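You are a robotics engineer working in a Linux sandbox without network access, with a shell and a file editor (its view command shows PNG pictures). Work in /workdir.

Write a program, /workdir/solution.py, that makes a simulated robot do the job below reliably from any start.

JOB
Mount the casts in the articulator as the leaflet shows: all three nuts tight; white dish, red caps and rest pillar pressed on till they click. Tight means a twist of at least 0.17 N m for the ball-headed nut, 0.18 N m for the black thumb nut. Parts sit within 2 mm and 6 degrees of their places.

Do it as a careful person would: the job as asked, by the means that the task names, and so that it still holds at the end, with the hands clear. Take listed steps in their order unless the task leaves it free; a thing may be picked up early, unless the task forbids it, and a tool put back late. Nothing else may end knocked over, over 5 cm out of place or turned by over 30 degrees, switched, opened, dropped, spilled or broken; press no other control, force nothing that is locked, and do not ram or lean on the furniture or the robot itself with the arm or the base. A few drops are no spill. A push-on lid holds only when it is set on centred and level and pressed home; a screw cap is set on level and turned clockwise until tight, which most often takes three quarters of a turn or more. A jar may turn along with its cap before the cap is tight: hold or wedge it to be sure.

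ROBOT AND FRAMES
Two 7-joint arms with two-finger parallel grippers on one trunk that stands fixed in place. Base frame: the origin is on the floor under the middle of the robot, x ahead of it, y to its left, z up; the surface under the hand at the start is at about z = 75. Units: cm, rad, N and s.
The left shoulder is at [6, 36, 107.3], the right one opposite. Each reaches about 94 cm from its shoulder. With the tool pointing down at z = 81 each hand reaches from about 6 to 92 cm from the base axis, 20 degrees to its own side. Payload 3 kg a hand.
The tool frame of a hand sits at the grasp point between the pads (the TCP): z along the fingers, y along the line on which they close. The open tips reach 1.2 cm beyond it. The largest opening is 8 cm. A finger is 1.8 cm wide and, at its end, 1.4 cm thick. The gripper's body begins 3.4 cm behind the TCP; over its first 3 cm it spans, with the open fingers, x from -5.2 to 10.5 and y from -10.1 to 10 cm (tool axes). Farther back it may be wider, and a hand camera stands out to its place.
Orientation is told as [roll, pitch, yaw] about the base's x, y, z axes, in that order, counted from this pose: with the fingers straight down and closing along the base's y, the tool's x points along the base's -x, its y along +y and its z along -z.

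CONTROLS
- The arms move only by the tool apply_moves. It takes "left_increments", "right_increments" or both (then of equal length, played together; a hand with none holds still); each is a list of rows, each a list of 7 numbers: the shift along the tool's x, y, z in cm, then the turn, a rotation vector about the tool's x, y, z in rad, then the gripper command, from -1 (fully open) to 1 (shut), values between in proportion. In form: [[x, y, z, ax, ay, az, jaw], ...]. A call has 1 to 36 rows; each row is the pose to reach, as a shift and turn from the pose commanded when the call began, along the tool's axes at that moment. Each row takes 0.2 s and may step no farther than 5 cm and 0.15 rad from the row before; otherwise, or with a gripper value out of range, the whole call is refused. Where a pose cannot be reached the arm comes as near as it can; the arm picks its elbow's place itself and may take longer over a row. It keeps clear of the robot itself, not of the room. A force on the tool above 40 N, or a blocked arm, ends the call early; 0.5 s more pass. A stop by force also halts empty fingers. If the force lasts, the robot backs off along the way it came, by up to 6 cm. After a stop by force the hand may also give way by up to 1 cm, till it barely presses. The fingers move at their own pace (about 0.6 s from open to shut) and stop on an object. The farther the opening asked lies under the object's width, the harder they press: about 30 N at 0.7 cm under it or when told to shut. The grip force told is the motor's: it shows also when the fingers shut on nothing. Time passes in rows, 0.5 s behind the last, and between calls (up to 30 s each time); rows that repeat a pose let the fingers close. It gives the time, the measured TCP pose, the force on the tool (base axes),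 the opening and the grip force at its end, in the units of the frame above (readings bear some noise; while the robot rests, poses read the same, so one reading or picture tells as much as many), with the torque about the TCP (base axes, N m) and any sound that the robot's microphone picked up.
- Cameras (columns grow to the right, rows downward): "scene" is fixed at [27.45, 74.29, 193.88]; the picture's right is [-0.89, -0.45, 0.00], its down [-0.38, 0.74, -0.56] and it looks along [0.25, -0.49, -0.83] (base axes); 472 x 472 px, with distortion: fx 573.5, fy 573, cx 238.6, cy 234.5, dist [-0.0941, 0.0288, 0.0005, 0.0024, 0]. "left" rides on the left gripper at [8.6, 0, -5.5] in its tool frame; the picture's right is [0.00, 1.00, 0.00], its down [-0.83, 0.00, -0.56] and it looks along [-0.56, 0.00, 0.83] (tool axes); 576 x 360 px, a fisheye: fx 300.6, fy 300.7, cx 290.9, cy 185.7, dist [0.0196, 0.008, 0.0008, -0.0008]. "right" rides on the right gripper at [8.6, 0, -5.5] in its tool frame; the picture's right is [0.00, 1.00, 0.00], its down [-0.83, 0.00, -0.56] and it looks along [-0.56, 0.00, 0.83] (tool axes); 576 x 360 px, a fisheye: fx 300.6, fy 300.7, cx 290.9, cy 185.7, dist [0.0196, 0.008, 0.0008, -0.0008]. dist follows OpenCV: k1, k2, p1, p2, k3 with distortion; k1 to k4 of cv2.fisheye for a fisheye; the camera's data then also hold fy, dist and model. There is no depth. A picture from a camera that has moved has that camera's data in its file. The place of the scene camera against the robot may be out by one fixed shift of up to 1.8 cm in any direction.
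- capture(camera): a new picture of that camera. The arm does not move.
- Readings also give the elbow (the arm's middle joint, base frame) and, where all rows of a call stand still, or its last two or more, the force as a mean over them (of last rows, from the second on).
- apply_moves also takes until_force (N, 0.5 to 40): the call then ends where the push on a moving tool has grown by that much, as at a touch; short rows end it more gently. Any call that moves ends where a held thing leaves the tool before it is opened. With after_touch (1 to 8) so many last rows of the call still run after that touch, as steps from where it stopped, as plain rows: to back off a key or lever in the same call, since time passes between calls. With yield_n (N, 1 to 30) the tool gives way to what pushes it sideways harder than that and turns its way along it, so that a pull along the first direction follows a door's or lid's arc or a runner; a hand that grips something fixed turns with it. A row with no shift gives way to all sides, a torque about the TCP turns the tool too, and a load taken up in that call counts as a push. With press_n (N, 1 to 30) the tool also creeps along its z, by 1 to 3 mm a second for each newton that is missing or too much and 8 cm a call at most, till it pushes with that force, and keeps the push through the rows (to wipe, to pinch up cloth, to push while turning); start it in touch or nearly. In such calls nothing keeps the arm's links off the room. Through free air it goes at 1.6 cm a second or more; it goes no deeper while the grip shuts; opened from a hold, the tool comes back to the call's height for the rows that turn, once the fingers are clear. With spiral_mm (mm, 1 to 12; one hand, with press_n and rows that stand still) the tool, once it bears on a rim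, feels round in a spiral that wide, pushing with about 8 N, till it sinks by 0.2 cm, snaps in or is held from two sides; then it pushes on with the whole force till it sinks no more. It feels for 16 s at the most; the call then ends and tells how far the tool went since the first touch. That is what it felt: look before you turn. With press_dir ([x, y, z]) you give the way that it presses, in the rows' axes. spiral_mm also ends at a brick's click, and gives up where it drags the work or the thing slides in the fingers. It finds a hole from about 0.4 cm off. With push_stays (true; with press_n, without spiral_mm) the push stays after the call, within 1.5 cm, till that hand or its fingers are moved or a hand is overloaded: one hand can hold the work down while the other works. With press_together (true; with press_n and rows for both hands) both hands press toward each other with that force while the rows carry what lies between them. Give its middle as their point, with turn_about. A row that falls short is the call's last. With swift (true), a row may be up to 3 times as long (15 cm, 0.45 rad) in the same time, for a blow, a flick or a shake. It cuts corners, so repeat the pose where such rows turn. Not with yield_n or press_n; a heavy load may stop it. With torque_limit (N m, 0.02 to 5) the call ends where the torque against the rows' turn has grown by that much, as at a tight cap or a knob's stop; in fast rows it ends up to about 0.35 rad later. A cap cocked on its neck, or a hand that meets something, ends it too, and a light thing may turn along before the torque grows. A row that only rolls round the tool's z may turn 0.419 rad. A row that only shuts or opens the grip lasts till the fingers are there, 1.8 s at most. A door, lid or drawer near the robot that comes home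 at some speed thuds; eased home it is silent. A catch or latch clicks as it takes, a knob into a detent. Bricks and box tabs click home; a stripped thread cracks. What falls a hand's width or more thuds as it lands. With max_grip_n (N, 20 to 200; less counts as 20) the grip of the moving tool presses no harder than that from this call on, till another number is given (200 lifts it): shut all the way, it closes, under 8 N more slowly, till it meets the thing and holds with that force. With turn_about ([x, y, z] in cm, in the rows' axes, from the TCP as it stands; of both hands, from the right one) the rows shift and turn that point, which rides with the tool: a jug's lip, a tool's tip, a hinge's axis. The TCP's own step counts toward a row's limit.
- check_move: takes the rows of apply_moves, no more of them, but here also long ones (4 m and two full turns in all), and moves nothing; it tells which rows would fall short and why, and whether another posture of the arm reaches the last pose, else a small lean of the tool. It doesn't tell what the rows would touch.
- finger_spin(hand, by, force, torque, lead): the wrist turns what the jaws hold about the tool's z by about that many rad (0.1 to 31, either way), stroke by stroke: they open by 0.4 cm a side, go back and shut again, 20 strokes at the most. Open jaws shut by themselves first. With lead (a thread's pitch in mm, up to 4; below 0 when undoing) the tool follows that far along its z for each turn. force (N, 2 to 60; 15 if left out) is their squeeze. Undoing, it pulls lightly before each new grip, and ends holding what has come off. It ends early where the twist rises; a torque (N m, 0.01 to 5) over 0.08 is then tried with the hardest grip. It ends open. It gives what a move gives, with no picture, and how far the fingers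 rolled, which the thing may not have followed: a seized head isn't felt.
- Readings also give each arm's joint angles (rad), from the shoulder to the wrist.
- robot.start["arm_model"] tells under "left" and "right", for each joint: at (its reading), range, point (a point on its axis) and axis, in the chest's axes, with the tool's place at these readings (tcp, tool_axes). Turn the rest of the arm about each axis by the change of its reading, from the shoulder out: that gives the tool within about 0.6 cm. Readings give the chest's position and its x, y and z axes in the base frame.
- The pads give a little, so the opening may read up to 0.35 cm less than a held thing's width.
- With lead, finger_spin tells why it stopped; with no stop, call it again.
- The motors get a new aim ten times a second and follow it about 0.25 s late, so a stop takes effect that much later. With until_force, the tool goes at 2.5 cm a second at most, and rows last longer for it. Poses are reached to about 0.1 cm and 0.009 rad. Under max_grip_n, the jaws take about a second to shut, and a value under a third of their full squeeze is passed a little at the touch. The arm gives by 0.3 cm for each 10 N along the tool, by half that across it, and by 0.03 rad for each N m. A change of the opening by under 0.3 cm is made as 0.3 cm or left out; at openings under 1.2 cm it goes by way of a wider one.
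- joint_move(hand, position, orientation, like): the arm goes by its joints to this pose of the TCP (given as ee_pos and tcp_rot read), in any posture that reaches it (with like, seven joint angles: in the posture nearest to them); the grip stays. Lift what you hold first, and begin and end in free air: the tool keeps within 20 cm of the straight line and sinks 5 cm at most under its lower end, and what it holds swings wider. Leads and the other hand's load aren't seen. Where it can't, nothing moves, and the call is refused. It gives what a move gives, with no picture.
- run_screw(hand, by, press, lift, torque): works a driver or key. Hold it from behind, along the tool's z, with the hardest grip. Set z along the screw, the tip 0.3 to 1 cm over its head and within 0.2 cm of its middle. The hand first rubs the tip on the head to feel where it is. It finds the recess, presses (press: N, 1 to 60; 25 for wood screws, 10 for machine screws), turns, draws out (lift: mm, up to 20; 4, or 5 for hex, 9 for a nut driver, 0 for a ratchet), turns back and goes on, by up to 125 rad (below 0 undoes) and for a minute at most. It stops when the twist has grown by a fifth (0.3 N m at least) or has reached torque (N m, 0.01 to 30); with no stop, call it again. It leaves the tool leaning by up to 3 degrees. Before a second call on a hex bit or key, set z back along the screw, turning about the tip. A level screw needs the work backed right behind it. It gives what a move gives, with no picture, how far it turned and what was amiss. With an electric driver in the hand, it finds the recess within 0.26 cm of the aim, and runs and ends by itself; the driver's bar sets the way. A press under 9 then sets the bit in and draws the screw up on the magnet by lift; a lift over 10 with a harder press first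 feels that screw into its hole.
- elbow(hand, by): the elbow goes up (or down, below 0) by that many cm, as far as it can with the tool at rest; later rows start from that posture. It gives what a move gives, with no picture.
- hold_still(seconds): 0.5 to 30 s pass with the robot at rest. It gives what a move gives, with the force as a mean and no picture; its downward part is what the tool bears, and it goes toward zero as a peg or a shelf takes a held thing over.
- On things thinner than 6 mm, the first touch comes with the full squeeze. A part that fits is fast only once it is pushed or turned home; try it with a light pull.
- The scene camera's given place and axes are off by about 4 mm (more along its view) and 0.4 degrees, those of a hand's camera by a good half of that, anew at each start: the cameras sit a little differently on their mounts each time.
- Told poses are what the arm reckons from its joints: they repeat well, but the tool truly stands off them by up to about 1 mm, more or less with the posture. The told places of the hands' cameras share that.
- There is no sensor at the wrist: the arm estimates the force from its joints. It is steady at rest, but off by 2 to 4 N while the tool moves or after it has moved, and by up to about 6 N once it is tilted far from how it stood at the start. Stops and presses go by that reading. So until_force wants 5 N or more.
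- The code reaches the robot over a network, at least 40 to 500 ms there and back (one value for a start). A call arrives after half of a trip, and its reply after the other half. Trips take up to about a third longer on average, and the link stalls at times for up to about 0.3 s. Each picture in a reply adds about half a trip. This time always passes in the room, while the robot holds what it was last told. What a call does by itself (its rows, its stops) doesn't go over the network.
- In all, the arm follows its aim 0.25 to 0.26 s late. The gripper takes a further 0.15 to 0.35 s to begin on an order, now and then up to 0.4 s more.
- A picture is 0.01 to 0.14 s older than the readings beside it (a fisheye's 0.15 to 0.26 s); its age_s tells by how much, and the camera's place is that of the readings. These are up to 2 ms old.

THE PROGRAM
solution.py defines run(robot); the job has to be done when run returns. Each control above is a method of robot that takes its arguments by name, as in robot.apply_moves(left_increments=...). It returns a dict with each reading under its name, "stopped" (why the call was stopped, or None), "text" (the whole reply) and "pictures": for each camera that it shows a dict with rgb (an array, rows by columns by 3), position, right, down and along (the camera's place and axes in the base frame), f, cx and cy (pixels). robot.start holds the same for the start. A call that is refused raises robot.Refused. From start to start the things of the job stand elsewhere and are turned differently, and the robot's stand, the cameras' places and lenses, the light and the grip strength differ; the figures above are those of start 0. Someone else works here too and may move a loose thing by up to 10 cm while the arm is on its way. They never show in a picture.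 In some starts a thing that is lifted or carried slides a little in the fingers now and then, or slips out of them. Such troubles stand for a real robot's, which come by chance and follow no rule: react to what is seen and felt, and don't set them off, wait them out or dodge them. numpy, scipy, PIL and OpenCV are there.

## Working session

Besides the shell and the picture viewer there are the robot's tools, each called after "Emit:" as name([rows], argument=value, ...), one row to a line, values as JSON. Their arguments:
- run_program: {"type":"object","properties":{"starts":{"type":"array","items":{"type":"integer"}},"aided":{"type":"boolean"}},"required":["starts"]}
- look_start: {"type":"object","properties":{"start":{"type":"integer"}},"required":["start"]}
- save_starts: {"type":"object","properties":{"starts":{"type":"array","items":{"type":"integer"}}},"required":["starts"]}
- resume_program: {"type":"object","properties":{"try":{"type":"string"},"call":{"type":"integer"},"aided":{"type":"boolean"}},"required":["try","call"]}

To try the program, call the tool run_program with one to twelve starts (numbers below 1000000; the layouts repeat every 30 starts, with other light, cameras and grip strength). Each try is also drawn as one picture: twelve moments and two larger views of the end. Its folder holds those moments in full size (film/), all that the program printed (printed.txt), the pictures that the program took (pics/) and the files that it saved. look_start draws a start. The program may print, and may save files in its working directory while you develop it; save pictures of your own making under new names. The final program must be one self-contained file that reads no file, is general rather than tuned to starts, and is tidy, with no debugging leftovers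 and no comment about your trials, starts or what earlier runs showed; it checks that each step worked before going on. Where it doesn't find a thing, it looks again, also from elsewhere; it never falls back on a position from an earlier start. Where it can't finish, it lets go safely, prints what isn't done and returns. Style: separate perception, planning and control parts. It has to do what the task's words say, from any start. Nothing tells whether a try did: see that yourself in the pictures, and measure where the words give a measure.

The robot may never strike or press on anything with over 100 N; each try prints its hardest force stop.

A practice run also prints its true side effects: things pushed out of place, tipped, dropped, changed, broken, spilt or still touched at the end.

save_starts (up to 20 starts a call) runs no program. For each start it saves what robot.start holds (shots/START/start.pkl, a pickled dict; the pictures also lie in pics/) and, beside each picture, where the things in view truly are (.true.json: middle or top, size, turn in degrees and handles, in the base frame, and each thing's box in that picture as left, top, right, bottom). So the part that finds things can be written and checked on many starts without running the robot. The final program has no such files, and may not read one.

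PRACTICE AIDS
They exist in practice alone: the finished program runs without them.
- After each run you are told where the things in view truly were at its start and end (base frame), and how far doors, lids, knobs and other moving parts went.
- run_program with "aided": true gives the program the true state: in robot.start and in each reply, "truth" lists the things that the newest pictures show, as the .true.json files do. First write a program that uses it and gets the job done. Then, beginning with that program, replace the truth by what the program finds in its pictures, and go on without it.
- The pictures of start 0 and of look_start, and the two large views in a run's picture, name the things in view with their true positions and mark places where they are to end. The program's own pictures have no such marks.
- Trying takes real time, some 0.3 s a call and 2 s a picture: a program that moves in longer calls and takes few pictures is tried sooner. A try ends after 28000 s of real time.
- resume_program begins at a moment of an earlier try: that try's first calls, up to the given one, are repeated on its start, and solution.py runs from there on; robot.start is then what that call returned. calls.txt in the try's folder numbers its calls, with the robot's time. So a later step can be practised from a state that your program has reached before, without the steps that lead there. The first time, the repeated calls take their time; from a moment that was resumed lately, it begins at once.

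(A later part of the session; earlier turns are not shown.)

```bash
cd /workdir && cat src/30_camera.py src/40_survey.py
```

```text
# =============================================================================
# Perception: pictures, and the fit of a shape's edges to them
# =============================================================================

# Mean and spread of each material's tone (log red/green, log blue/green, log brightness), counted from the table's.
TONES = {
    'table': ((0.0, 0.0, -0.05), (0.03, 0.04, 0.3)),
    'mat': ((-0.41, -0.09, -0.5), (0.06, 0.05, 0.3)),
    'dark': ((-0.065, 0.17, -0.9), (0.04, 0.045, 0.4)),
    'metal': ((-0.075, 0.16, -0.15), (0.04, 0.04, 0.35)),
    'white': ((-0.06, 0.135, 0.27), (0.03, 0.04, 0.17)),
    'teal': ((-0.28, 0.16, -0.25), (0.07, 0.05, 0.3)),
    'blue': ((-0.47, 0.63, -0.25), (0.13, 0.13, 0.35)),
    'yellow': ((0.015, -0.17, 0.05), (0.035, 0.05, 0.25)),
    'brass': ((0.12, -0.55, -0.45), (0.07, 0.17, 0.45)),
    'orange': ((0.43, -0.35, -0.12), (0.1, 0.19, 0.3)),
    'red': ((0.85, 0.11, -0.45), (0.25, 0.08, 0.35)),
}


def tone_of(rgb):
    red, green, blue = np.moveaxis(np.log(rgb + 4), -1, 0)
    return np.stack([red - green, blue - green, np.log(rgb.mean(-1) + 4)], -1)


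@dataclass
class Camera:
    """What has been learnt about a hand's camera."""
    mount_error: np.ndarray = field(default_factory=lambda: np.eye(4))
    table_tone: np.ndarray = field(default_factory=lambda: np.array([0.08, -0.19, 5.1]))


class Picture:
    """A picture of a hand's fisheye camera, with the tool's pose and opening at that moment."""

    def __init__(self, data, tool, opening, camera):
        self.rgb = np.asarray(data['rgb'], np.float32)
        self.focal, self.centre = np.array([data['f'], data['fy']]), np.array([data['cx'], data['cy']])
        self.distortion = np.asarray(data['dist'], float)
        axes = Rotation.from_matrix(np.stack([data['right'], data['down'], data['along']], 1)).as_matrix()
        self.told, self.tool, self.opening, self.camera = pose_at(data['position'], axes), tool, opening, camera

    @property
    def pose(self):
        return self.told @ self.camera.mount_error

    @property
    def eye(self):
        return self.pose[:3, 3]

    def _stretch(self, angle):
        k, a = self.distortion, angle * angle
        return 1 + a * (k[0] + a * (k[1] + a * (k[2] + a * k[3])))

    def project(self, points):
        local = apply(inverse(self.pose), points)
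        radius = np.hypot(local[..., 0], local[..., 1]) + 1e-12
        angle = np.arctan2(radius, local[..., 2])
        return local[..., :2] * (angle * self._stretch(angle) / radius)[..., None] * self.focal + self.centre

    def without(self, mask, bodies, pose):
        """The mask with the outlines of the bodies, at this pose, taken out."""
        mask = mask.copy()
        for body in bodies:
            rim = apply(pose, np.vstack([body + s * (np.roll(body, k, 0) - body) for s in (0, 0.25, 0.5) for k in (1, 4)]))
            if apply(inverse(self.pose), rim)[:, 2].min() > 0:
                cv2.fillConvexPoly(mask, cv2.convexHull(np.round(self.project(rim)).astype(np.int32)), 0)
        return cv2.erode(mask, np.ones((3, 3), np.uint8))

    @cached_property
    def clear(self):
        """1 where the picture shows the room, 0 on the hand itself and on the border."""
        mask = np.zeros(self.rgb.shape[:2], np.float32)
        mask[3:-PALM_ROWS, 3:-3] = 1
        return self.without(mask, finger_bodies(self.opening), self.tool)

    @cached_property
    def materials(self):
        """For each material, how likely each pixel shows it."""
        tone = tone_of(self.smooth) - self.camera.table_tone.astype(np.float32)
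        odds = {name: (1 + (((tone - np.float32(mean)) / np.float32(spread)) ** 2).sum(2) / 8) ** -5.5 / float(np.prod(spread))
                for name, (mean, spread) in TONES.items()}
        total = sum(odds.values()) + 4
        return {name: (value / total).astype(np.float16) for name, value in odds.items()}

    def share(self, colours):
        return sum(self.materials[name].astype(np.float32) for name in colours)

    @cached_property
    def smooth(self):
        return cv2.GaussianBlur(self.rgb, (0, 0), 0.6)

    @staticmethod
    def sample(image, pixels):
        pixels = np.asarray(pixels, np.float32)
        grid = pixels.reshape(len(pixels), -1, 2)
        values = cv2.remap(image, grid[..., 0], grid[..., 1], cv2.INTER_LINEAR, borderMode=cv2.BORDER_REPLICATE)
        return values.reshape(pixels.shape[:-1] + image.shape[2:])


class EdgeSearch:
    """The visible edge points of a shape in a picture, and the contrast along the normal of each."""

    STEP = 0.5

    def __init__(self, shape, pose, picture, reach, blockers=(), limit=400, everywhere=False):
        self.picture = picture
        self.clear = np.ones_like(picture.clear) if everywhere else picture.clear
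        eye = apply(inverse(pose), picture.eye)
        points, tangents = shape.edges_from(eye)
        index = np.arange(len(points))[::len(points) // (2 * limit) + 1]
        index = index[~shape.solids.hide(points[index], eye)]
        self.possible = len(index)
        if len(index):
            index = index[picture.sample(self.clear, picture.project(apply(pose, points[index]))) > 0.99]
        for other, other_pose in blockers:
            back = inverse(other_pose)
            if len(index):
                index = index[~other.solids.hide(apply(back @ pose, points[index]), apply(back, picture.eye))]
        self.index, self.local = index, points[index]
        self.count = len(index)
        if self.count:
            self._measure(apply(pose, self.local), tangents[index] @ pose[:3, :3].T, reach)

    def _measure(self, points, tangents, reach):
        picture = self.picture
        self.pixels = picture.project(points)
        slopes = (picture.project(points[:, None] + 0.01 * np.eye(3)) - self.pixels[:, None]) / 0.01
        along = unit(np.einsum('nk,nkj->nj', tangents, slopes))
        self.normals = along[:, ::-1] * [1, -1]
        self.gradient = np.einsum('nkj,nj->nk', slopes, self.normals)
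        offsets = np.arange(-reach - 1, reach + 1.01, self.STEP)
        line = self.pixels[:, None] + offsets[:, None] * self.normals[:, None]
        colour = sum(picture.sample(picture.smooth, line + s * along[:, None]) for s in (-1.3, 0, 1.3)) / 3
        change, mean = colour[:, 2:] - colour[:, :-2], colour[:, 1:-1]
        size = np.linalg.norm(mean, axis=2) + 1e-6
        shade = (change * mean).sum(2) / size
        tint = np.maximum((change * change).sum(2) - shade ** 2, 0)
        contrast = np.sqrt(shade ** 2 + 4 * tint) * (picture.sample(self.clear, line[:, 1:-1]) > 0.5)
        before, here, after = contrast[:, :-2], contrast[:, 1:-1], contrast[:, 2:]
        peak = (here > before) & (here >= after) & (before > 0) & (after > 0)
        bend = np.minimum(before - 2 * here + after, -1e-6)
        self.offsets = offsets[2:-2] + self.STEP * np.clip(0.5 * (before - after) / bend, -0.5, 0.5)
        relative = (here / (size[:, 1:-1] + 60)) ** 2
        self.strength = np.where(peak, relative / (relative + 0.045 ** 2), 0)

    def match(self, pose, spread):
        """For the shape at this pose: each point's place, its miss in pixels, and the quality of its match."""
        points = apply(pose, self.local)
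        moved = ((self.picture.project(points) - self.pixels) * self.normals).sum(1)
        miss = self.offsets - moved[:, None]
        quality = self.strength / (1 + (miss / spread) ** 2) ** 2
        rows, best = np.arange(self.count), (quality * self.strength).argmax(1)
        return points, miss[rows, best], quality[rows, best]


@dataclass
class Fit:
    pose: np.ndarray
    score: float            # share of the visible edge points that lie on an edge of the picture
    seen: float             # share of the shape's front edges that the pictures can show
    count: int              # how many edge points they show
    growth: float


def belief(position, rotation, axes=None):
    """The information matrix of a pose known to these standard deviations (cm, rad) along the axes."""
    frame = np.kron(np.eye(2), np.eye(3) if axes is None else axes)
    sigma = np.concatenate([np.broadcast_to(position, 3), np.broadcast_to(rotation, 3)])
    return frame @ np.diag(1.0 / sigma ** 2) @ frame.T


PIXEL_NOISE, SIZE_NOISE = 0.6, 0.025
COARSE = ((12, (8, 8, 6, 5)), (8, (5, 4, 3)), (5, (3, 2, 1.5)))
SURVEY = ((6, (5, 4, 3)), (4, (2.5, 2, 1.5)), (3, (1.2, 1.0)))
FINE = ((6, (3, 2.5, 2)), (4, (1.5, 1.2, 1.0)), (3, (1.0, 1.0)))


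def fit_shape(shape, guess, pictures, prior, blockers=(), schedule=FINE, anchor=None, limit=400):
    """Moves the shape from the guess till its edges lie on those of the pictures.

    The prior holds it to the anchor. Its size is left a little free, so that blur doesn't pass for nearness.
    """
    pose, anchor, growth = guess, guess if anchor is None else anchor, 0.0
    prior = block_diag(prior, (shape.radius / SIZE_NOISE) ** 2)

    def grown():
        return pose @ pose_at(-growth * shape.middle, (1 + growth) * np.eye(3))

    searches = []
    for reach, spreads in schedule:
        searches = [EdgeSearch(shape, pose, p, reach, blockers, limit) for p in pictures]
        for spread in spreads:
            pivot = apply(pose, shape.middle)
            drift = np.r_[pivot - apply(anchor, shape.middle), turn_of(pose[:3, :3] @ anchor[:3, :3].T), growth]
            normal, pull = prior.copy(), -prior @ drift
            for search in searches:
                if search.count:
                    points, miss, quality = search.match(grown(), spread)
                    slope, arm = search.gradient, points - pivot
                    rows = np.column_stack([slope, np.cross(arm, slope), (arm * slope).sum(1)])
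                    weighted = rows * (quality / (PIXEL_NOISE * spread) ** 2 / (1 + search.count / 60))[:, None]
                    normal += weighted.T @ rows
                    pull += weighted.T @ miss
            step = np.linalg.solve(normal, pull)
            pose, growth = shifted(turned_about(pose, turn(step[3:6]), pivot), step[:3]), growth + step[6]
    support = sum(s.match(grown(), 1.8)[2].sum() for s in searches if s.count)
    count = sum(s.count for s in searches)
    return Fit(pose, support / (count + 5), count / (1 + sum(s.possible for s in searches)), count, growth)


def calibrate(camera, sights, schedule, part_pose=None):
    """Finds how a camera truly sits on its hand.

    Each sight is a picture and a shape in it: the hand's own fingers or, with `part_pose`, a thing that stands still.
    Returns the share of the edges that fit.
    """
    for reach, spreads in schedule:
        searches = [EdgeSearch(shape, picture.tool if in_hand else part_pose, picture, reach, everywhere=in_hand)
                    for picture, shape, in_hand in sights]
        for spread in spreads:
            normal, support = np.zeros((12, 12)), []
            normal[:6, :6], normal[6:, 6:] = belief(0.3, 0.01), belief([0.2, 0.2, 0.35], 0.003)
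            pull = -normal @ np.concatenate([np.zeros(6), camera.mount_error[:3, 3], turn_of(camera.mount_error)])
            for search, (picture, _, in_hand) in zip(searches, sights):
                if search.count:
                    pose = picture.tool if in_hand else part_pose
                    points, miss, quality = search.match(pose, spread)
                    slope, axes = search.gradient, picture.pose[:3, :3]
                    rows = np.hstack([slope, np.cross(points - pose[:3, 3], slope),
                                      -slope @ axes, -np.cross(points - picture.eye, slope) @ axes])
                    rows[:, :6] *= not in_hand
                    weighted = rows * (quality / (5 * PIXEL_NOISE * spread) ** 2)[:, None]
                    normal += weighted.T @ rows
                    pull += weighted.T @ miss
                    support.append(quality.mean())
            step = np.linalg.solve(normal, pull)
            camera.mount_error = camera.mount_error @ pose_at(step[6:9], turn(step[9:]))
            if part_pose is not None:
                part_pose = pose_at(part_pose[:3, 3] + step[:3], turn(step[3:6]) @ part_pose[:3, :3])
    return np.mean(support)


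def calibrate_on_fingers(picture):
    """A first calibration from the open fingers alone, tried from several guesses."""
    camera, results = picture.camera, []
    across = np.linspace(-0.6, 0.6, 5)
    for shift in itertools.product(across, across, (-0.6, 0.0, 0.6)):
        camera.mount_error = pose_at(shift)
        score = calibrate(camera, [(picture, finger_marks(picture.opening), True)], COARSE[1:] + FINE[1:])
        results.append((score, camera.mount_error))
    camera.mount_error = max(results, key=lambda result: result[0])[1]


# =============================================================================
# Perception: the desk, and the parts on it
# =============================================================================

TABLE_Z, MAT_Z = 75.0, 75.8
LEAFLET_WIDTH = 42.4


class PlanView:
    """Pictures laid onto one level and averaged. Rows run along x, columns along y."""

    CELL = 0.3

    def __init__(self, pictures, z, low=(15.0, -82.0), high=(106.0, 76.0)):
        self.x, self.y = np.arange(low[0], high[0], self.CELL), np.arange(low[1], high[1], self.CELL)
        grid = np.stack(np.meshgrid(self.x, self.y, [z], indexing='ij'), -1)[:, :, 0]
        self.pictures = pictures
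        self.pixels = [picture.project(grid).astype(np.float32) for picture in pictures]
        self.weights = [(30 / np.linalg.norm(grid - picture.eye, axis=-1)).astype(np.float32) ** 4 for picture in pictures]

    def share(self, colours, masks=None):
        """How much of each cell has one of the colours, and whether it is seen at all."""
        total = weight = 0
        for k, picture in enumerate(self.pictures):
            counts = self.weights[k] * picture.sample(picture.clear if masks is None else masks[k], self.pixels[k])
            total, weight = total + counts * picture.sample(picture.share(colours), self.pixels[k]), weight + counts
        return total / (weight + 1e-6), weight > 1e-3

    def place(self, row, column):
        return np.stack([self.x[0] + self.CELL * np.asarray(row), self.y[0] + self.CELL * np.asarray(column)], -1)

    def stencil(self, outlines, margin=0.0):
        """The union of convex outlines, widened by the margin, as a kernel whose middle is the origin."""
        fine = self.CELL / 3
        half = 3 * int(np.abs(np.vstack(outlines)).max() / self.CELL + 6) + 1
        mask = np.zeros((2 * half + 1,) * 2, np.uint8)
        for outline in outlines:
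            cv2.fillConvexPoly(mask, cv2.convexHull(np.round(outline[:, ::-1] / fine + half).astype(np.int32)), 1)
        mask = cv2.distanceTransform(1 - mask, cv2.DIST_L2, 3) * fine <= margin
        return cv2.resize(mask.astype(np.float32), (len(mask) // 3,) * 2, interpolation=cv2.INTER_AREA)

    @staticmethod
    def mean_under(image, seen, kernel):
        """The mean of the seen cells under the kernel, for each place of its middle."""
        total, count = (cv2.filter2D(np.float32(layer), -1, kernel, borderType=cv2.BORDER_CONSTANT)
                        for layer in (image * seen, seen))
        return total / np.maximum(count, 0.6 * kernel.sum())


def learn_table_tone(pictures):
    """Sets one camera's white balance by the bare table that surrounds the green mats."""
    tones = []
    for picture in pictures:
        tone = tone_of(picture.smooth)
        green = (tone[..., 0] < -0.2) & (tone[..., 1] < -0.12) & (picture.clear > 0)
        away = ndimage.distance_transform_edt(~ndimage.binary_opening(green, iterations=6))
        if green.sum() > 3000:
            tones.append(tone[(away > 6) & (away < 20) & (picture.clear > 0) & ~green])
    if tones:
        pictures[0].camera.table_tone = np.median(np.vstack(tones), 0)


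def last_step_down(profile, span=6):
    """The index at which a profile that begins high falls for good."""
    padded = np.concatenate([profile, np.zeros(4 * span)])
    ahead = np.convolve(padded, np.ones(4 * span) / (4 * span), 'valid')
    falls = np.flatnonzero((profile < 0.5) & (ahead[:len(profile)] < 0.3))
    return falls[0] if len(falls) else len(profile) - 1


@dataclass
class Desk:
    """The table's edges, its mats and the leaflet."""
    front: float
    right: float
    left: float
    mats: list              # the corners of each
    leaflet: np.ndarray     # pose of the middle of its lower edge; x points behind it

    @cached_property
    def leaflet_body(self):
        half = LEAFLET_WIDTH / 2 + 1.5
        return apply(self.leaflet, [[x, y, z] for x, z in ((-0.7, 0), (14.5, 27), (21, 27), (21, 0)) for y in (-half, half)])

    @cached_property
    def furniture(self):
        def slab(low, high):
            return np.array(list(itertools.product(*zip(low, high))))
        mats = [np.vstack([at_height(corners + 0.3 * unit(corners - corners.mean(0)), z) for z in (TABLE_Z - 1, MAT_Z)])
                for corners in self.mats]
        return Solids(mats + [self.leaflet_body, slab((self.front, self.right, 0), (200, self.left + 60, TABLE_Z)),
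                              slab((-100, self.right - 50, 0), (200, self.right + 0.5, 250))])

    def inside_mats(self, places):
        """How far each place lies inside a mat; below 0 on the bare table."""
        depth = np.full(np.shape(places)[:-1], -np.inf)
        for corners in self.mats:
            planes = ConvexHull(corners).equations
            depth = np.maximum(depth, -(np.asarray(places)[..., :2] @ planes[:, :2].T + planes[:, 2]).max(-1))
        return depth

    def level(self, places):
        return np.where(self.inside_mats(places) > 0, MAT_Z, TABLE_Z)

    def room(self, places):
        """How far each place lies from the table's edges and from the leaflet."""
        x, y = np.moveaxis(np.asarray(places)[..., :2], -1, 0)
        back, across, _ = np.moveaxis(apply(inverse(self.leaflet), np.stack([x, y, 0 * x], -1)), -1, 0)
        leaflet = np.maximum(-back, np.abs(across) - LEAFLET_WIDTH / 2 - 0.5 * np.maximum(back, 0))
        return np.minimum.reduce([x - self.front, y - self.right, self.left - y, leaflet])


def find_mats(view):
    green = view.share(('mat',))[0] > 0.5
    green = ndimage.binary_opening(ndimage.binary_fill_holes(ndimage.binary_closing(green, iterations=2)), np.ones((9, 9)))
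    labels, count = ndimage.label(green)
    cells = [np.argwhere(labels == k + 1) for k in range(count)]
    boxes = [cv2.boxPoints(cv2.minAreaRect(np.float32(c))) for c in cells if len(c) * view.CELL ** 2 > 80]
    return [view.place(*box.T) + 0.2 * unit(box - box.mean(0)) for box in boxes]


def find_front_edge(view, mats):
    top = view.share(('table', 'mat', 'yellow'))[0]
    corners = np.vstack(mats)
    first = np.searchsorted(view.x, corners[:, 0].min() + 4)
    profile = top[first::-1, (view.y > corners[:, 1].min()) & (view.y < corners[:, 1].max())].mean(1)
    return view.x[first - last_step_down(profile)] + view.CELL / 2


def find_desk(pictures):
    """The desk as the pictures show it, or None."""
    view, mats = PlanView(pictures, TABLE_Z), find_mats(PlanView(pictures, MAT_Z))
    if not mats:
        return None
    front = find_front_edge(view, mats)
    top, seen = view.share(('table', 'mat', 'yellow'))
    rows = (view.x > front + 2) & (view.x < front + 30)
    profile = top[rows].sum(0) / np.maximum(seen[rows].sum(0), 10)
    middle = np.searchsorted(view.y, np.vstack(mats)[:, 1].mean())
    right, left = view.y[middle - last_step_down(profile[middle::-1])], view.y[middle + last_step_down(profile[middle:])]

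    best, half = (-np.inf,), LEAFLET_WIDTH / 2
    for yaw in np.arange(-16, 17, 1.0) * DEG:
        def stencil(*boxes):
            return view.stencil([box @ about_z(yaw)[:2, :2].T for box in boxes])
        border = stencil(rectangle(0.6, half, -0.8), rectangle(1, 1, 0.5, half + 2), rectangle(1, 1, 0.5, -half - 2))
        score = view.mean_under(1 - top, seen, stencil(rectangle(0.8, half, 0.8))) + view.mean_under(top, seen, border)
        score[(view.x < front + 20) | (view.x > front + 65)] = 0
        row, column = np.unravel_index(score.argmax(), score.shape)
        best = max(best, (score.max(), yaw, row, column))
    return Desk(front, right, left, mats, pose_at([*view.place(*best[2:]), TABLE_Z], about_z(best[1])))


@dataclass(eq=False)
class Part:
    kind: Kind
    pose: np.ndarray
    rating: float = 0.0     # how well the pictures bear it out, from 0 to 1

    @property
    def middle(self):
        return apply(self.pose, self.kind.shape.middle)

    @property
    def blocker(self):
        return self.kind.shape, self.pose


def colour_agreement(kind, pose, pictures, masks):
    """The share of the part's outline that is filled with its own colours."""
    points, total, count = kind.shape.filling[:150], 0.0, 1e-6
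    for picture, mask in zip(pictures, masks):
        pixels = picture.project(apply(pose, points))
        seen = picture.sample(mask, pixels)
        total, count = total + seen @ picture.sample(picture.share(kind.colours), pixels), count + seen.sum()
    return total / count


def best_views(pictures, shape, pose, count):
    """The pictures that show most of the shape, and largest."""
    points = apply(pose, shape.filling[:40])
    worth = [p.sample(p.clear, p.project(points)).mean() ** 2 / np.linalg.norm(points[0] - p.eye) for p in pictures]
    return [k for k in np.argsort(worth)[::-1][:count] if worth[k] > 0.4 * max(worth)]


class Finder:
    """Looks for loose parts in a set of pictures, leaving out what is known to be something else."""

    def __init__(self, pictures, desk, known=(), **bounds):
        self.pictures, self.desk, self.bounds = pictures, desk, bounds
        self.known, self.views = [], {}
        self.masks = [picture.clear for picture in pictures]
        for part in known:
            self.take(part)

    def take(self, part):
        self.known.append(part)
        self.masks = [p.without(mask, part.kind.shape.bodies, part.pose) for p, mask in zip(self.pictures, self.masks)]

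    def guesses(self, kind, rest, count):
        """The places and turns at which the part's outline, seen from above, best fits its colours."""
        top = apply(rest, kind.shape.corners)[:, 2].max()
        z = round(2 * (TABLE_Z + 0.5 + top - min(0.35 * top, 0.9))) / 2
        if z not in self.views:
            self.views[z] = PlanView(self.pictures, z, **self.bounds)
        view = self.views[z]
        share, seen = view.share(kind.colours, self.masks)
        centred = shifted(rest, -apply(rest, kind.shape.middle) * [1, 1, 0])
        symmetry = kind.symmetry if tilt_of(rest) < 0.1 or tilt_of(rest) > 3.1 else 1
        turns = int(np.clip(8 * kind.shape.radius, 16, 36)) // symmetry if symmetry else 1
        yaws, scores = np.arange(turns) * 2 * np.pi / (turns * max(symmetry, 1)), []
        for yaw in yaws:
            outlines = [(apply(centred, body) @ about_z(yaw).T)[:, :2] for body in kind.shape.bodies]
            ring = view.stencil(outlines, 1.3) - view.stencil(outlines, 0.5)
            scores.append(view.mean_under(share, seen, view.stencil(outlines)) - 0.8 * view.mean_under(share, seen, ring))
        places = view.place(*np.indices(share.shape))
        score, yaw = np.max(scores, 0) * (self.desk.room(places) > 0), yaws[np.argmax(scores, 0)]
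        found = []
        for _ in range(count):
            cell = np.unravel_index(score.argmax(), score.shape)
            if score[cell] < 0.15:
                break
            level = self.desk.level(places[cell])
            found.append((score[cell], pose_at([*places[cell], level], about_z(yaw[cell])) @ centred))
            score[np.linalg.norm(places - places[cell], axis=-1) < 0.6 * kind.shape.radius] = 0
        return found

    def judge(self, kind, guess, views=3):
        """The part that results when the guess is fitted to the pictures."""
        chosen = best_views(self.pictures, kind.shape, guess, views)
        if not chosen:
            return Part(kind, guess)
        pictures = [self.pictures[k] for k in chosen]
        near = [part.blocker for part in self.known if np.linalg.norm(part.middle - guess[:3, 3])[()] < 20]
        lean = 0.02 if kind.slender and tilt_of(guess) < 0.5 else 0.15
        fit = fit_shape(kind.shape, guess, pictures, belief([1.0, 1.0, 0.3], [lean, lean, 0.3]), near, SURVEY, limit=150)
        colour = colour_agreement(kind, fit.pose, pictures, [self.masks[k] for k in chosen])
        return Part(kind, fit.pose, fit.score * colour * min(1.0, 2 * fit.seen))

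    def find(self, kind, rests, count=4):
        """The best candidates for a part that lies in one of these ways, best first."""
        guesses = sorted((g for rest in rests for g in self.guesses(kind, rest, count)), key=lambda g: -g[0])
        return sorted((self.judge(kind, pose) for _, pose in guesses[:3 * count]), key=lambda part: -part.rating)
```

```bash
cd /workdir && cat src/50_kinematics.py src/55_plan.py src/60_arm.py
```

```text
# =============================================================================
# Planning: what an arm reaches, and where its hand has room
# =============================================================================

class Kinematics:
    """An arm's joints, and the elbow-up posture in which it reaches a pose."""

    FLANGE, WRIST_OFFSET = 21.0, 8.8    # from the TCP back to the wrist's level, and from there aside to the wrist
    STRETCH = (22.5, 70.3)              # usable distances from shoulder to wrist

    def __init__(self, start, name):
        model = start['arm_model'][name]
        chest = pose_at(start['chest position'], np.array(start['chest axes']).T)
        self.side = 1 if name == 'left' else -1
        self.home = np.array(model['at'])
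        self.limits = np.array(model['range'])
        self.pivots = apply(chest, model['point'])
        self.axes = unit(np.array(model['axis']) @ chest[:3, :3].T)
        self.tool = chest @ pose_at(model['tcp'], Rotation.from_matrix(np.array(model['tool_axes']).T).as_matrix())
        self.shoulder = self.pivots[0]

    def forward(self, joints):
        """The tool's pose, and a point and the direction of each joint's axis."""
        spins = turn(self.axes * (joints - self.home)[:, None])
        axes, shift = np.eye(3), np.zeros(3)
        pivots, directions = np.empty((7, 3)), np.empty((7, 3))
        for k in range(7):
            pivots[k], directions[k] = axes @ self.pivots[k] + shift, axes @ self.axes[k]
            axes = axes @ spins[k]
            shift = pivots[k] - axes @ self.pivots[k]
        return pose_at(shift, axes) @ self.tool, pivots, directions

    def estimate(self, tools):
        """For many poses at once: about how far the arm stretches, and the angle of its last joint."""
        along = tools[..., :3, 2]
        behind = tools[..., :3, 3] - self.FLANGE * along - self.shoulder
        forearm = unit(behind * [1, 1, 0]) - 0.4 * UP
        aside = unit(forearm - (forearm * along).sum(-1, keepdims=True) * along)
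        twist = self.side * np.arctan2(-(aside * tools[..., :3, 1]).sum(-1), -(aside * tools[..., :3, 0]).sum(-1))
        middle = self.limits[6].mean()
        return np.linalg.norm(behind - self.WRIST_OFFSET * aside, axis=-1), middle + wrap(twist - middle)

    def strain(self, tools):
        """How awkward each pose is for the arm; infinite where it is out of reach."""
        stretch, twist = self.estimate(tools)
        spare = np.minimum(twist - self.limits[6, 0], self.limits[6, 1] - twist)
        strain = (np.maximum(stretch - 65, 0) / 3) ** 2 + (np.maximum(28 - stretch, 0) / 4) ** 2 + np.maximum(0.8 - spare, 0)
        reached = ((stretch > self.STRETCH[0]) & (stretch < self.STRETCH[1]) & (spare > 0.15)
                   & (self.side * tools[..., 1, 3] > -24))
        return np.where(reached, strain, np.inf)

    def posture(self, pose):
        """Joint angles for the pose, well inside their ranges and with the elbow up, or None."""
        behind = apply(pose, [0, 0, -self.FLANGE]) - self.shoulder
        joints = np.array([-self.side * np.arctan2(behind[1], behind[0]), 0.4, 0.0, 2.0, 0.0, 0.7, self.estimate(pose)[1]])
        stiffness = np.diag([1e-4, 1e-4, 2e-2, 1e-4, 2e-3, 1e-4, 1e-4])
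        for _ in range(40):
            tool, pivots, directions = self.forward(joints)
            error = np.concatenate([(pose[:3, 3] - tool[:3, 3]) / 40, turn_of(pose[:3, :3] @ tool[:3, :3].T)])
            if np.linalg.norm(error) < 3e-3:
                return joints
            jacobian = np.hstack([np.cross(directions, tool[:3, 3] - pivots) / 40, directions]).T
            step = np.linalg.solve(jacobian.T @ jacobian + stiffness, jacobian.T @ error)
            joints += step * min(1.0, 0.6 / np.abs(step).max())
            joints = np.clip(joints, np.maximum(self.limits[:, 0] + 0.1, [-9, -9, -0.5, 0.7, -1.6, -9, -9]),
                             np.minimum(self.limits[:, 1] - [0.1, 0.1, 0.1, 0.03, 0.1, 0.1, 0.1], [9, 9, 0.5, 9, 1.6, 9, 9]))
        return None


@lru_cache(64)
def hand_model(opening):
    """The fingers and the rest of the hand as solids, and points on both with the room that each needs."""
    def box(x, y, z):
        return np.array(list(itertools.product(x, y, z)))
    fingers = finger_bodies(opening)
    rest = [box((-2.3, 2.3), (-10.1, 10.1), (-3.5, -10)), box((-5.2, -2), (-1.8, 1.8), (-4.3, -8.2)),
            np.vstack([box((7.8, 10.6), (-2, 2), (-4.9, -8.5)), box((2, 3), (-2, 2), (-8, -11))]),
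            np.vstack([at_height(circle(radius, sides=8), z) for radius, z in ((4.8, -10), (7.0, -15), (7.0, -28))])]
    points = np.vstack([body + share * (np.roll(body, 1, 0) - body) for body in fingers + rest for share in (0, 0.5)])
    return Solids(fingers), Solids(rest), points, np.where(points[:, 2] > -3.4, 0.08, 0.45)


class Obstacles:
    """The desk, and points on everything that stands on it, each with the room to be left round it."""

    def __init__(self, desk, clouds):
        self.desk = desk
        self.points = np.vstack([np.zeros((0, 3))] + [points for points, _ in clouds])
        self.slack = np.concatenate([[]] + [np.full(len(points), slack) for points, slack in clouds])

    def admit(self, tool, opening, margin=0.0, load=None):
        """Whether the hand, and the shape that it holds at a pose in the tool's axes, touch nothing."""
        fingers, rest, points, room = hand_model(round(float(opening), 1))
        if (self.desk.furniture.distance(apply(tool, points)) - room).min() < margin:
            return False
        local = apply(inverse(tool), self.points)
        near = (np.abs(local[:, :2]).max(1) < 12.5 + margin) & (local[:, 2] < 2 + margin)
        low = near & (np.abs(local[:, 0]) < 2 + margin)
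        high = near & (local[:, 2] < margin - 2)
        if low.any() and (fingers.distance(local[low]) - self.slack[low]).min() < margin:
            return False
        if high.any() and (rest.distance(local[high]) - self.slack[high]).min() < margin + 0.3:
            return False
        return load is None or self.admit_part(load[0], tool @ load[1], margin)

    def admit_part(self, shape, pose, margin):
        if self.desk.furniture.distance(apply(pose, shape.corners)).min() < margin:
            return False
        local = apply(inverse(pose), self.points)
        near = np.linalg.norm(local - shape.middle, axis=1) < shape.radius + margin + 1
        return not near.any() or (shape.solids.distance(local[near]) - self.slack[near]).min() > margin

    def admit_descent(self, tool, opening):
        """Whether the hand can come straight down to the pose, and leave it straight up."""
        return all(self.admit(shifted(tool, UP * lift), opening) for lift in (0, 1.3, 2.6, 4, 6))


def route(kinematics, start, twist, goal, obstacles, opening, load=None):
    """Poses that lead from the start, with the last joint at `twist`, over the obstacles to the goal, as low as is safe."""
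    spin = yaw_of(goal[:3, :3] @ start[:3, :3].T)
    wanted = kinematics.side * (kinematics.estimate(goal)[1] - twist)
    spin += 2 * np.pi * np.round((wanted - spin) / (2 * np.pi))
    unspun = pose_at(goal[:3, 3], about_z(-spin) @ goal[:3, :3])
    distance, lean = gap_between(start, unspun)
    count = int(max(distance / 2.5, (abs(spin) + lean) / 0.13)) + 1
    poses, heights = [], []
    for share in np.linspace(0, 1, count + 1):
        pose = blend(start, unspun, share)
        pose[:3, :3] = about_z(share * spin) @ pose[:3, :3]
        lift = next((h for h in np.arange(0, 36, 1.0) if obstacles.admit(shifted(pose, UP * h), opening, 0.7, load)), 0)
        poses.append(pose)
        heights.append(pose[2, 3] + lift if lift else 0.0)
    heights = ndimage.maximum_filter1d(heights, 3)
    heights = np.minimum(np.maximum.accumulate(heights), np.maximum.accumulate(heights[::-1])[::-1])
    return [shifted(pose, UP * max(0, z - pose[2, 3])) for pose, z in zip(poses, heights)] + [goal]


# =============================================================================
# Planning: grasps, and the moves that bring a part to its place
# =============================================================================

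@dataclass
class Scene:
    """What is known of the desk and of all the parts."""
    desk: Desk
    frame: Part
    loose: list = field(default_factory=list)
    mounted: list = field(default_factory=list)     # parts, with their poses in the lower frame's axes
    fixtures: list = field(default_factory=list)    # clouds of points on holders and ribs

    def articulator(self):
        return [self.frame] + [Part(part.kind, self.frame.pose @ part.pose) for part in self.mounted]

    def others(self, part=None):
        return [other for other in self.articulator() + self.loose if other is not part]

    def obstacles(self, without=None):
        clouds = [(apply(part.pose, part.kind.shape.skin), 0.4 if part in self.loose else 0.08) for part in self.others(without)]
        return Obstacles(self.desk, clouds + [(points, 0.1) for points in self.fixtures])


@dataclass
class Grasps:
    """Many grasps of one kind of part: the tool's poses in the part's axes, the widths, and how poor each hold is."""
    tools: np.ndarray
    widths: np.ndarray
    costs: np.ndarray


PAD_POINTS = ((0, 0.3), (0, 0.6), (0, 0.8), (0, 0.92), (0.3, 0.7), (-0.3, 0.7), (0.5, 0.92), (-0.5, 0.92))
PITCHES = np.arange(-180, 180, 7.5) * DEG
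YAWS = np.arange(24) * 15 * DEG


@lru_cache(None)
def grasps_of(kind):
    rows = []
    for rank, grip in enumerate(kind.grips):
        for pitch, (x, z) in itertools.product(PITCHES, PAD_POINTS):
            tool = tool_pose([0, 0, 0], np.pi / 2, pitch) @ pose_at([-x, 0, -z])
            for bearing in grip.bearings or YAWS:
                rows.append((pose_at(grip.point, about_z(bearing)) @ tool, grip.width, 0.5 * rank + z + 4 * abs(x)))
    return Grasps(*map(np.array, zip(*rows)))


def fits_in_hand(kind, grasp, width):
    """Whether the hand touches the part with its pads alone."""
    fingers, rest, _, _ = hand_model(round(width + 0.5, 1))
    local = apply(inverse(grasp), kind.shape.skin)
    return fingers.distance(local).min() > 0 and rest.distance(local).min() > 0.3


def effort(arm, tools):
    """How much each tool pose is to be avoided, for its slant and for the arm's sake."""
    roll, lean = np.arcsin(np.abs(tools[..., 2, 1]).clip(0, 1)), np.arccos((-tools[..., 2, 2]).clip(-1, 1))
    corners = np.array([[0, 0, 1.2], [10.6, 0, -4.9], [-5.2, 0, -4.3], [0, 10.1, -3.5], [0, -10.1, -3.5]])
    heights = tools[..., 2, :3] @ corners.T + tools[..., 2, 3, None]
    heights[..., 0] -= 0.9 * np.abs(tools[..., 2, 0])
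    cost = (lean / (25 * DEG)) ** 2 + (roll / (8 * DEG)) ** 2 + arm.kinematics.strain(tools)
    return np.where((lean < 56 * DEG) & (heights.min(-1) > TABLE_Z), cost, np.inf)


def steadied(kind, pose):
    """The same pose of a round part, turned about its own axis so that its x is level."""
    if kind.symmetry or np.hypot(pose[2, 0], pose[2, 1]) < 1e-3:
        return pose
    return pose @ pose_at([0, 0, 0], about_z(np.arctan2(-pose[2, 0], pose[2, 1])))


def equivalents(kind, pose, upside_down=False):
    """All the poses in which the part looks and fits the same."""
    yaws = np.arange(kind.symmetry) * 2 * np.pi / kind.symmetry if kind.symmetry else YAWS
    return np.array([pose @ pose_at([0, 0, 0], about_z(yaw)) for yaw in yaws])


@dataclass
class Move:
    """One arm takes a part by a grasp and brings it to a target."""
    arm: object
    grasp: np.ndarray       # the tool's pose in the part's axes
    width: float
    opening: float          # with which the fingers come down
    target: np.ndarray      # the part's pose at the end
    final: bool             # the target is its place in the articulator, not a stop on the way


class Planner:
    """Chooses how to move one part: straight to its place if a grasp allows that, else to where one will."""

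    def __init__(self, arms, scene, part, place=None, axial=False, shunned=()):
        self.arms, self.scene, self.kind, self.axial, self.shunned = arms, scene, part.kind, axial, shunned
        self.pose = part.pose
        self.goals = None if place is None else equivalents(part.kind, place)
        self.grasps = grasps_of(part.kind)
        self.obstacles = scene.obstacles(without=part)
        self.known = {}

    def pick_costs(self, arm, pose):
        tools = pose @ self.grasps.tools
        costs = self.grasps.costs + effort(arm, tools)
        for name, axes in self.shunned:
            costs += 6.0 * (name == arm.name) * (np.einsum('nij,ij->n', tools[:, :3, :3], axes) > 2.85)
        return costs

    def direct_options(self, arm, pose):
        """Costs, grasp numbers and goal numbers of the ways from this pose straight to the part's place."""
        costs = self.pick_costs(arm, pose)
        usable = np.isfinite(costs) & (self.grasps.tools[:, 2, 2] < (-0.999 if self.axial else -0.55))
        numbers = np.flatnonzero(usable)
        tools = self.goals[:, None] @ self.grasps.tools[numbers]
        facing = tools[..., :3, 0] @ self.scene.frame.pose[:3, 1]
        total = costs[numbers] + 2 * effort(arm, tools) + 0.8 * (1 + facing)
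        goal, grasp = np.nonzero(np.isfinite(total))
        return total[goal, grasp], numbers[grasp], goal

    def feasible(self, arm, tool, opening):
        key = (arm.name, round(opening, 1), tool[:3].round(2).tobytes())
            joints = arm.kinematics.posture(tool) if self.obstacles.admit_descent(tool, opening) else None
            self.known[key] = (joints is not None
                               and arm.kinematics.forward(joints)[1][3:6, 1].min() > self.scene.desk.right + 9)

    def pick_opening(self, arm, number):
        """The widest opening with which this grasp can be taken, or None."""
        key = (arm.name, number)
            grasp, width = self.grasps.tools[number], self.grasps.widths[number]
            openings = [min(8.0, width + spare) for spare in (1.8, 1.2, 0.7)]
            good = self.feasible(arm, self.pose @ grasp, openings[-1]) and fits_in_hand(self.kind, grasp, width)
            self.known[key] = next(o for o in openings if self.feasible(arm, self.pose @ grasp, o)) if good else None

    def move_for(self, arm, number, target, final):
        grasp, width, opening = self.grasps.tools[number], self.grasps.widths[number], self.pick_opening(arm, number)
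        if opening and self.feasible(arm, target @ grasp, min(8.0, width + RELEASE_SPARE)):
            return Move(arm, grasp, width, opening, target, final)
        return None

    def direct(self, limit=np.inf):
        options = [(cost, k, number, goal) for k, arm in enumerate(self.arms)
                   for cost, number, goal in zip(*self.direct_options(arm, self.pose)) if cost < limit]
        for _, k, number, goal in sorted(options)[:20000]:
            move = self.move_for(self.arms[k], number, self.goals[goal], True)
            if move:
                return move
        return None


RELEASE_SPARE = 0.9


def sight_lines(arm, point, distance):
    """Tool poses from which the hand's camera sees the point from this distance, and the slant of each sight."""
    poses, slants = [], []
    for yaw, pitch, slant in itertools.product(YAWS, np.array([-30, -15, 0, 15, 30, 45]) * DEG, (-0.2, 0.0, 0.15)):
        tool = tool_pose([0, 0, 0], yaw, pitch)
        poses.append(shifted(tool, point - apply(tool @ arm.mount, distance * np.array([0, np.sin(slant), np.cos(slant)]))))
        slants.append(slant)
    return np.array(poses), np.array(slants)


def viewpoints(arm, scene, part, last, count=2):
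    """Tool poses that show the part from different sides; the final one is turned much like `last`."""
    shape = part.kind.shape
    upright = part.kind.slender and tilt_of(part.pose) < 0.5
    point = apply(part.pose, [0, 0, shape.corners[:, 2].max() - 2.5]) if upright else part.middle
    poses, slants = sight_lines(arm, point, 12.5 + (2.0 if upright else shape.radius))
    sights = unit((poses @ arm.mount)[:, :3, 3] - point)
    base = 0.6 * effort(arm, poses) + 3 * np.abs(slants) + 30 * (sights[:, 2] - 0.83) ** 2
    twists = arm.kinematics.estimate(poses)[1]
    obstacles, chosen = scene.obstacles(), []
    screens = [other for other in scene.others(part) if np.linalg.norm(other.middle - point) < 22]
    probes = apply(part.pose, shape.filling[:20])
    while len(chosen) < count:
        costs = base + 1.5 * np.abs(twists - arm.kinematics.estimate(poses[chosen[-1]] if chosen else last)[1])
        for k in chosen:
            costs = costs + 15 * np.maximum(0.62 - np.linalg.norm(sights - sights[k], axis=1), 0)
        best = (np.inf, None)
        for k in np.argsort(costs)[:np.isfinite(costs).sum()]:
            if costs[k] >= best[0]:
                break
            if obstacles.admit(poses[k], 8.0, 0.8) and arm.kinematics.posture(poses[k]) is not None:
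                eye = (poses[k] @ arm.mount)[:3, 3]
                hidden = sum(other.kind.shape.solids.hide(apply(inverse(other.pose), probes), apply(inverse(other.pose), eye)).mean()
                             for other in screens)
                best = min(best, (costs[k] + 10 * hidden, k))
        if best[1] is None:
            break
        chosen.append(best[1])
    return [poses[k] for k in chosen[::-1]]


# =============================================================================
# Control: one arm
# =============================================================================

class Setback(Exception):
    """A step did not go as planned; it may be tried again after a new look."""


class Arm:
    """One arm with its gripper and camera. Poses are those of the tool in the base frame."""

    def __init__(self, robot, name):
        self.robot, self.name = robot, name
        self.kinematics = Kinematics(robot.start, name)
        self.side = self.kinematics.side
        self.camera = Camera()
        self.jaw = -1.0
        self.reply = robot.start
        self.aim = self.pose        # the pose last commanded, from which rows are counted
        self.mount = inverse(self.pose) @ Picture(robot.start['pictures'][name], self.pose, self.opening, self.camera).told

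    def _reading(self, key):
        return self.reply[f'{self.name}_{key}']

    @property
    def pose(self):
        return pose_at(self._reading('ee_pos'), Rotation.from_euler('xyz', self._reading('tcp_rot')).as_matrix() @ DOWN)

    @property
    def opening(self):
        return self._reading('gripper_width')

    @property
    def force(self):
        return np.array(self._reading('force'))

    @property
    def joints(self):
        return np.array(self._reading('joint angles'))

    def call(self, control, **arguments):
        self.reply = getattr(self.robot, control)(**arguments)
        self.aim = self.pose
        return self.reply

    def rows(self, poses, **options):
        """Runs through the poses, one a row. Returns why it stopped early, if it did."""
        rows = [[*map(float, local[:3, 3]), *map(float, turn_of(local)), float(self.jaw)]
                for local in (inverse(self.aim) @ pose for pose in poses)]
        stopped = self.call('apply_moves', **{f'{self.name}_increments': rows}, **options)['stopped']
        distance, angle = gap_between(self.pose, poses[-1])
        if not stopped and 'press_n' not in options and distance < 0.25 and angle < 0.03:
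            self.aim = blend(poses[-1], self.pose, 0.35)
        return stopped

    def follow(self, goals, step=4.0, spin=0.14, rest=0, **options):
        """Goes in straight lines through the goals. Returns why it stopped early, if it did."""
        shortfalls = 0
        while True:
            poses, last = [], self.aim
            for goal in goals:
                distance, angle = gap_between(last, goal)
                count = int(np.ceil(max(distance / step, angle / spin) - 1e-3))
                poses += [blend(last, goal, (k + 1) / count) for k in range(count)]
                last = goal
            poses += [last] * max(rest, 1 - len(poses))
            batch, goals = poses[:36], poses[36:]
            stopped = self.rows(batch, **options)
            if stopped:
                return stopped
            distance, angle = gap_between(self.pose, batch[-1])
            if distance > 0.5 or angle > 0.04:
                shortfalls, goals = shortfalls + 1, goals or [last]
            if not goals or shortfalls == 3:
                return 'it fell short' if goals else None

    def go(self, goals, **options):
        stopped = self.follow(goals, **options)
        if stopped:
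            raise Setback(f'the {self.name} arm stopped on its way ({stopped})')

    def travel(self, goal, obstacles, load=None):
        """Goes to the goal over whatever stands between."""
        opening = self.opening if load else max(self.opening, 4 * (1 - self.jaw))
        self.go(route(self.kinematics, self.pose, self.joints[6], goal, obstacles, opening, load), rest=1)

    def aim_jaws(self, opening):
        """Sets the opening that the fingers take up with the next rows."""
        self.jaw = float(np.clip(1 - opening / 4, -1, 1))

    def set_jaws(self, opening, **options):
        self.aim_jaws(opening)
        return self.rows([self.aim] * 3, **options)

    def picture(self):
        reply = self.robot.capture(camera=self.name)
        return Picture(reply['pictures'][self.name], self.pose, self.opening, self.camera)
```

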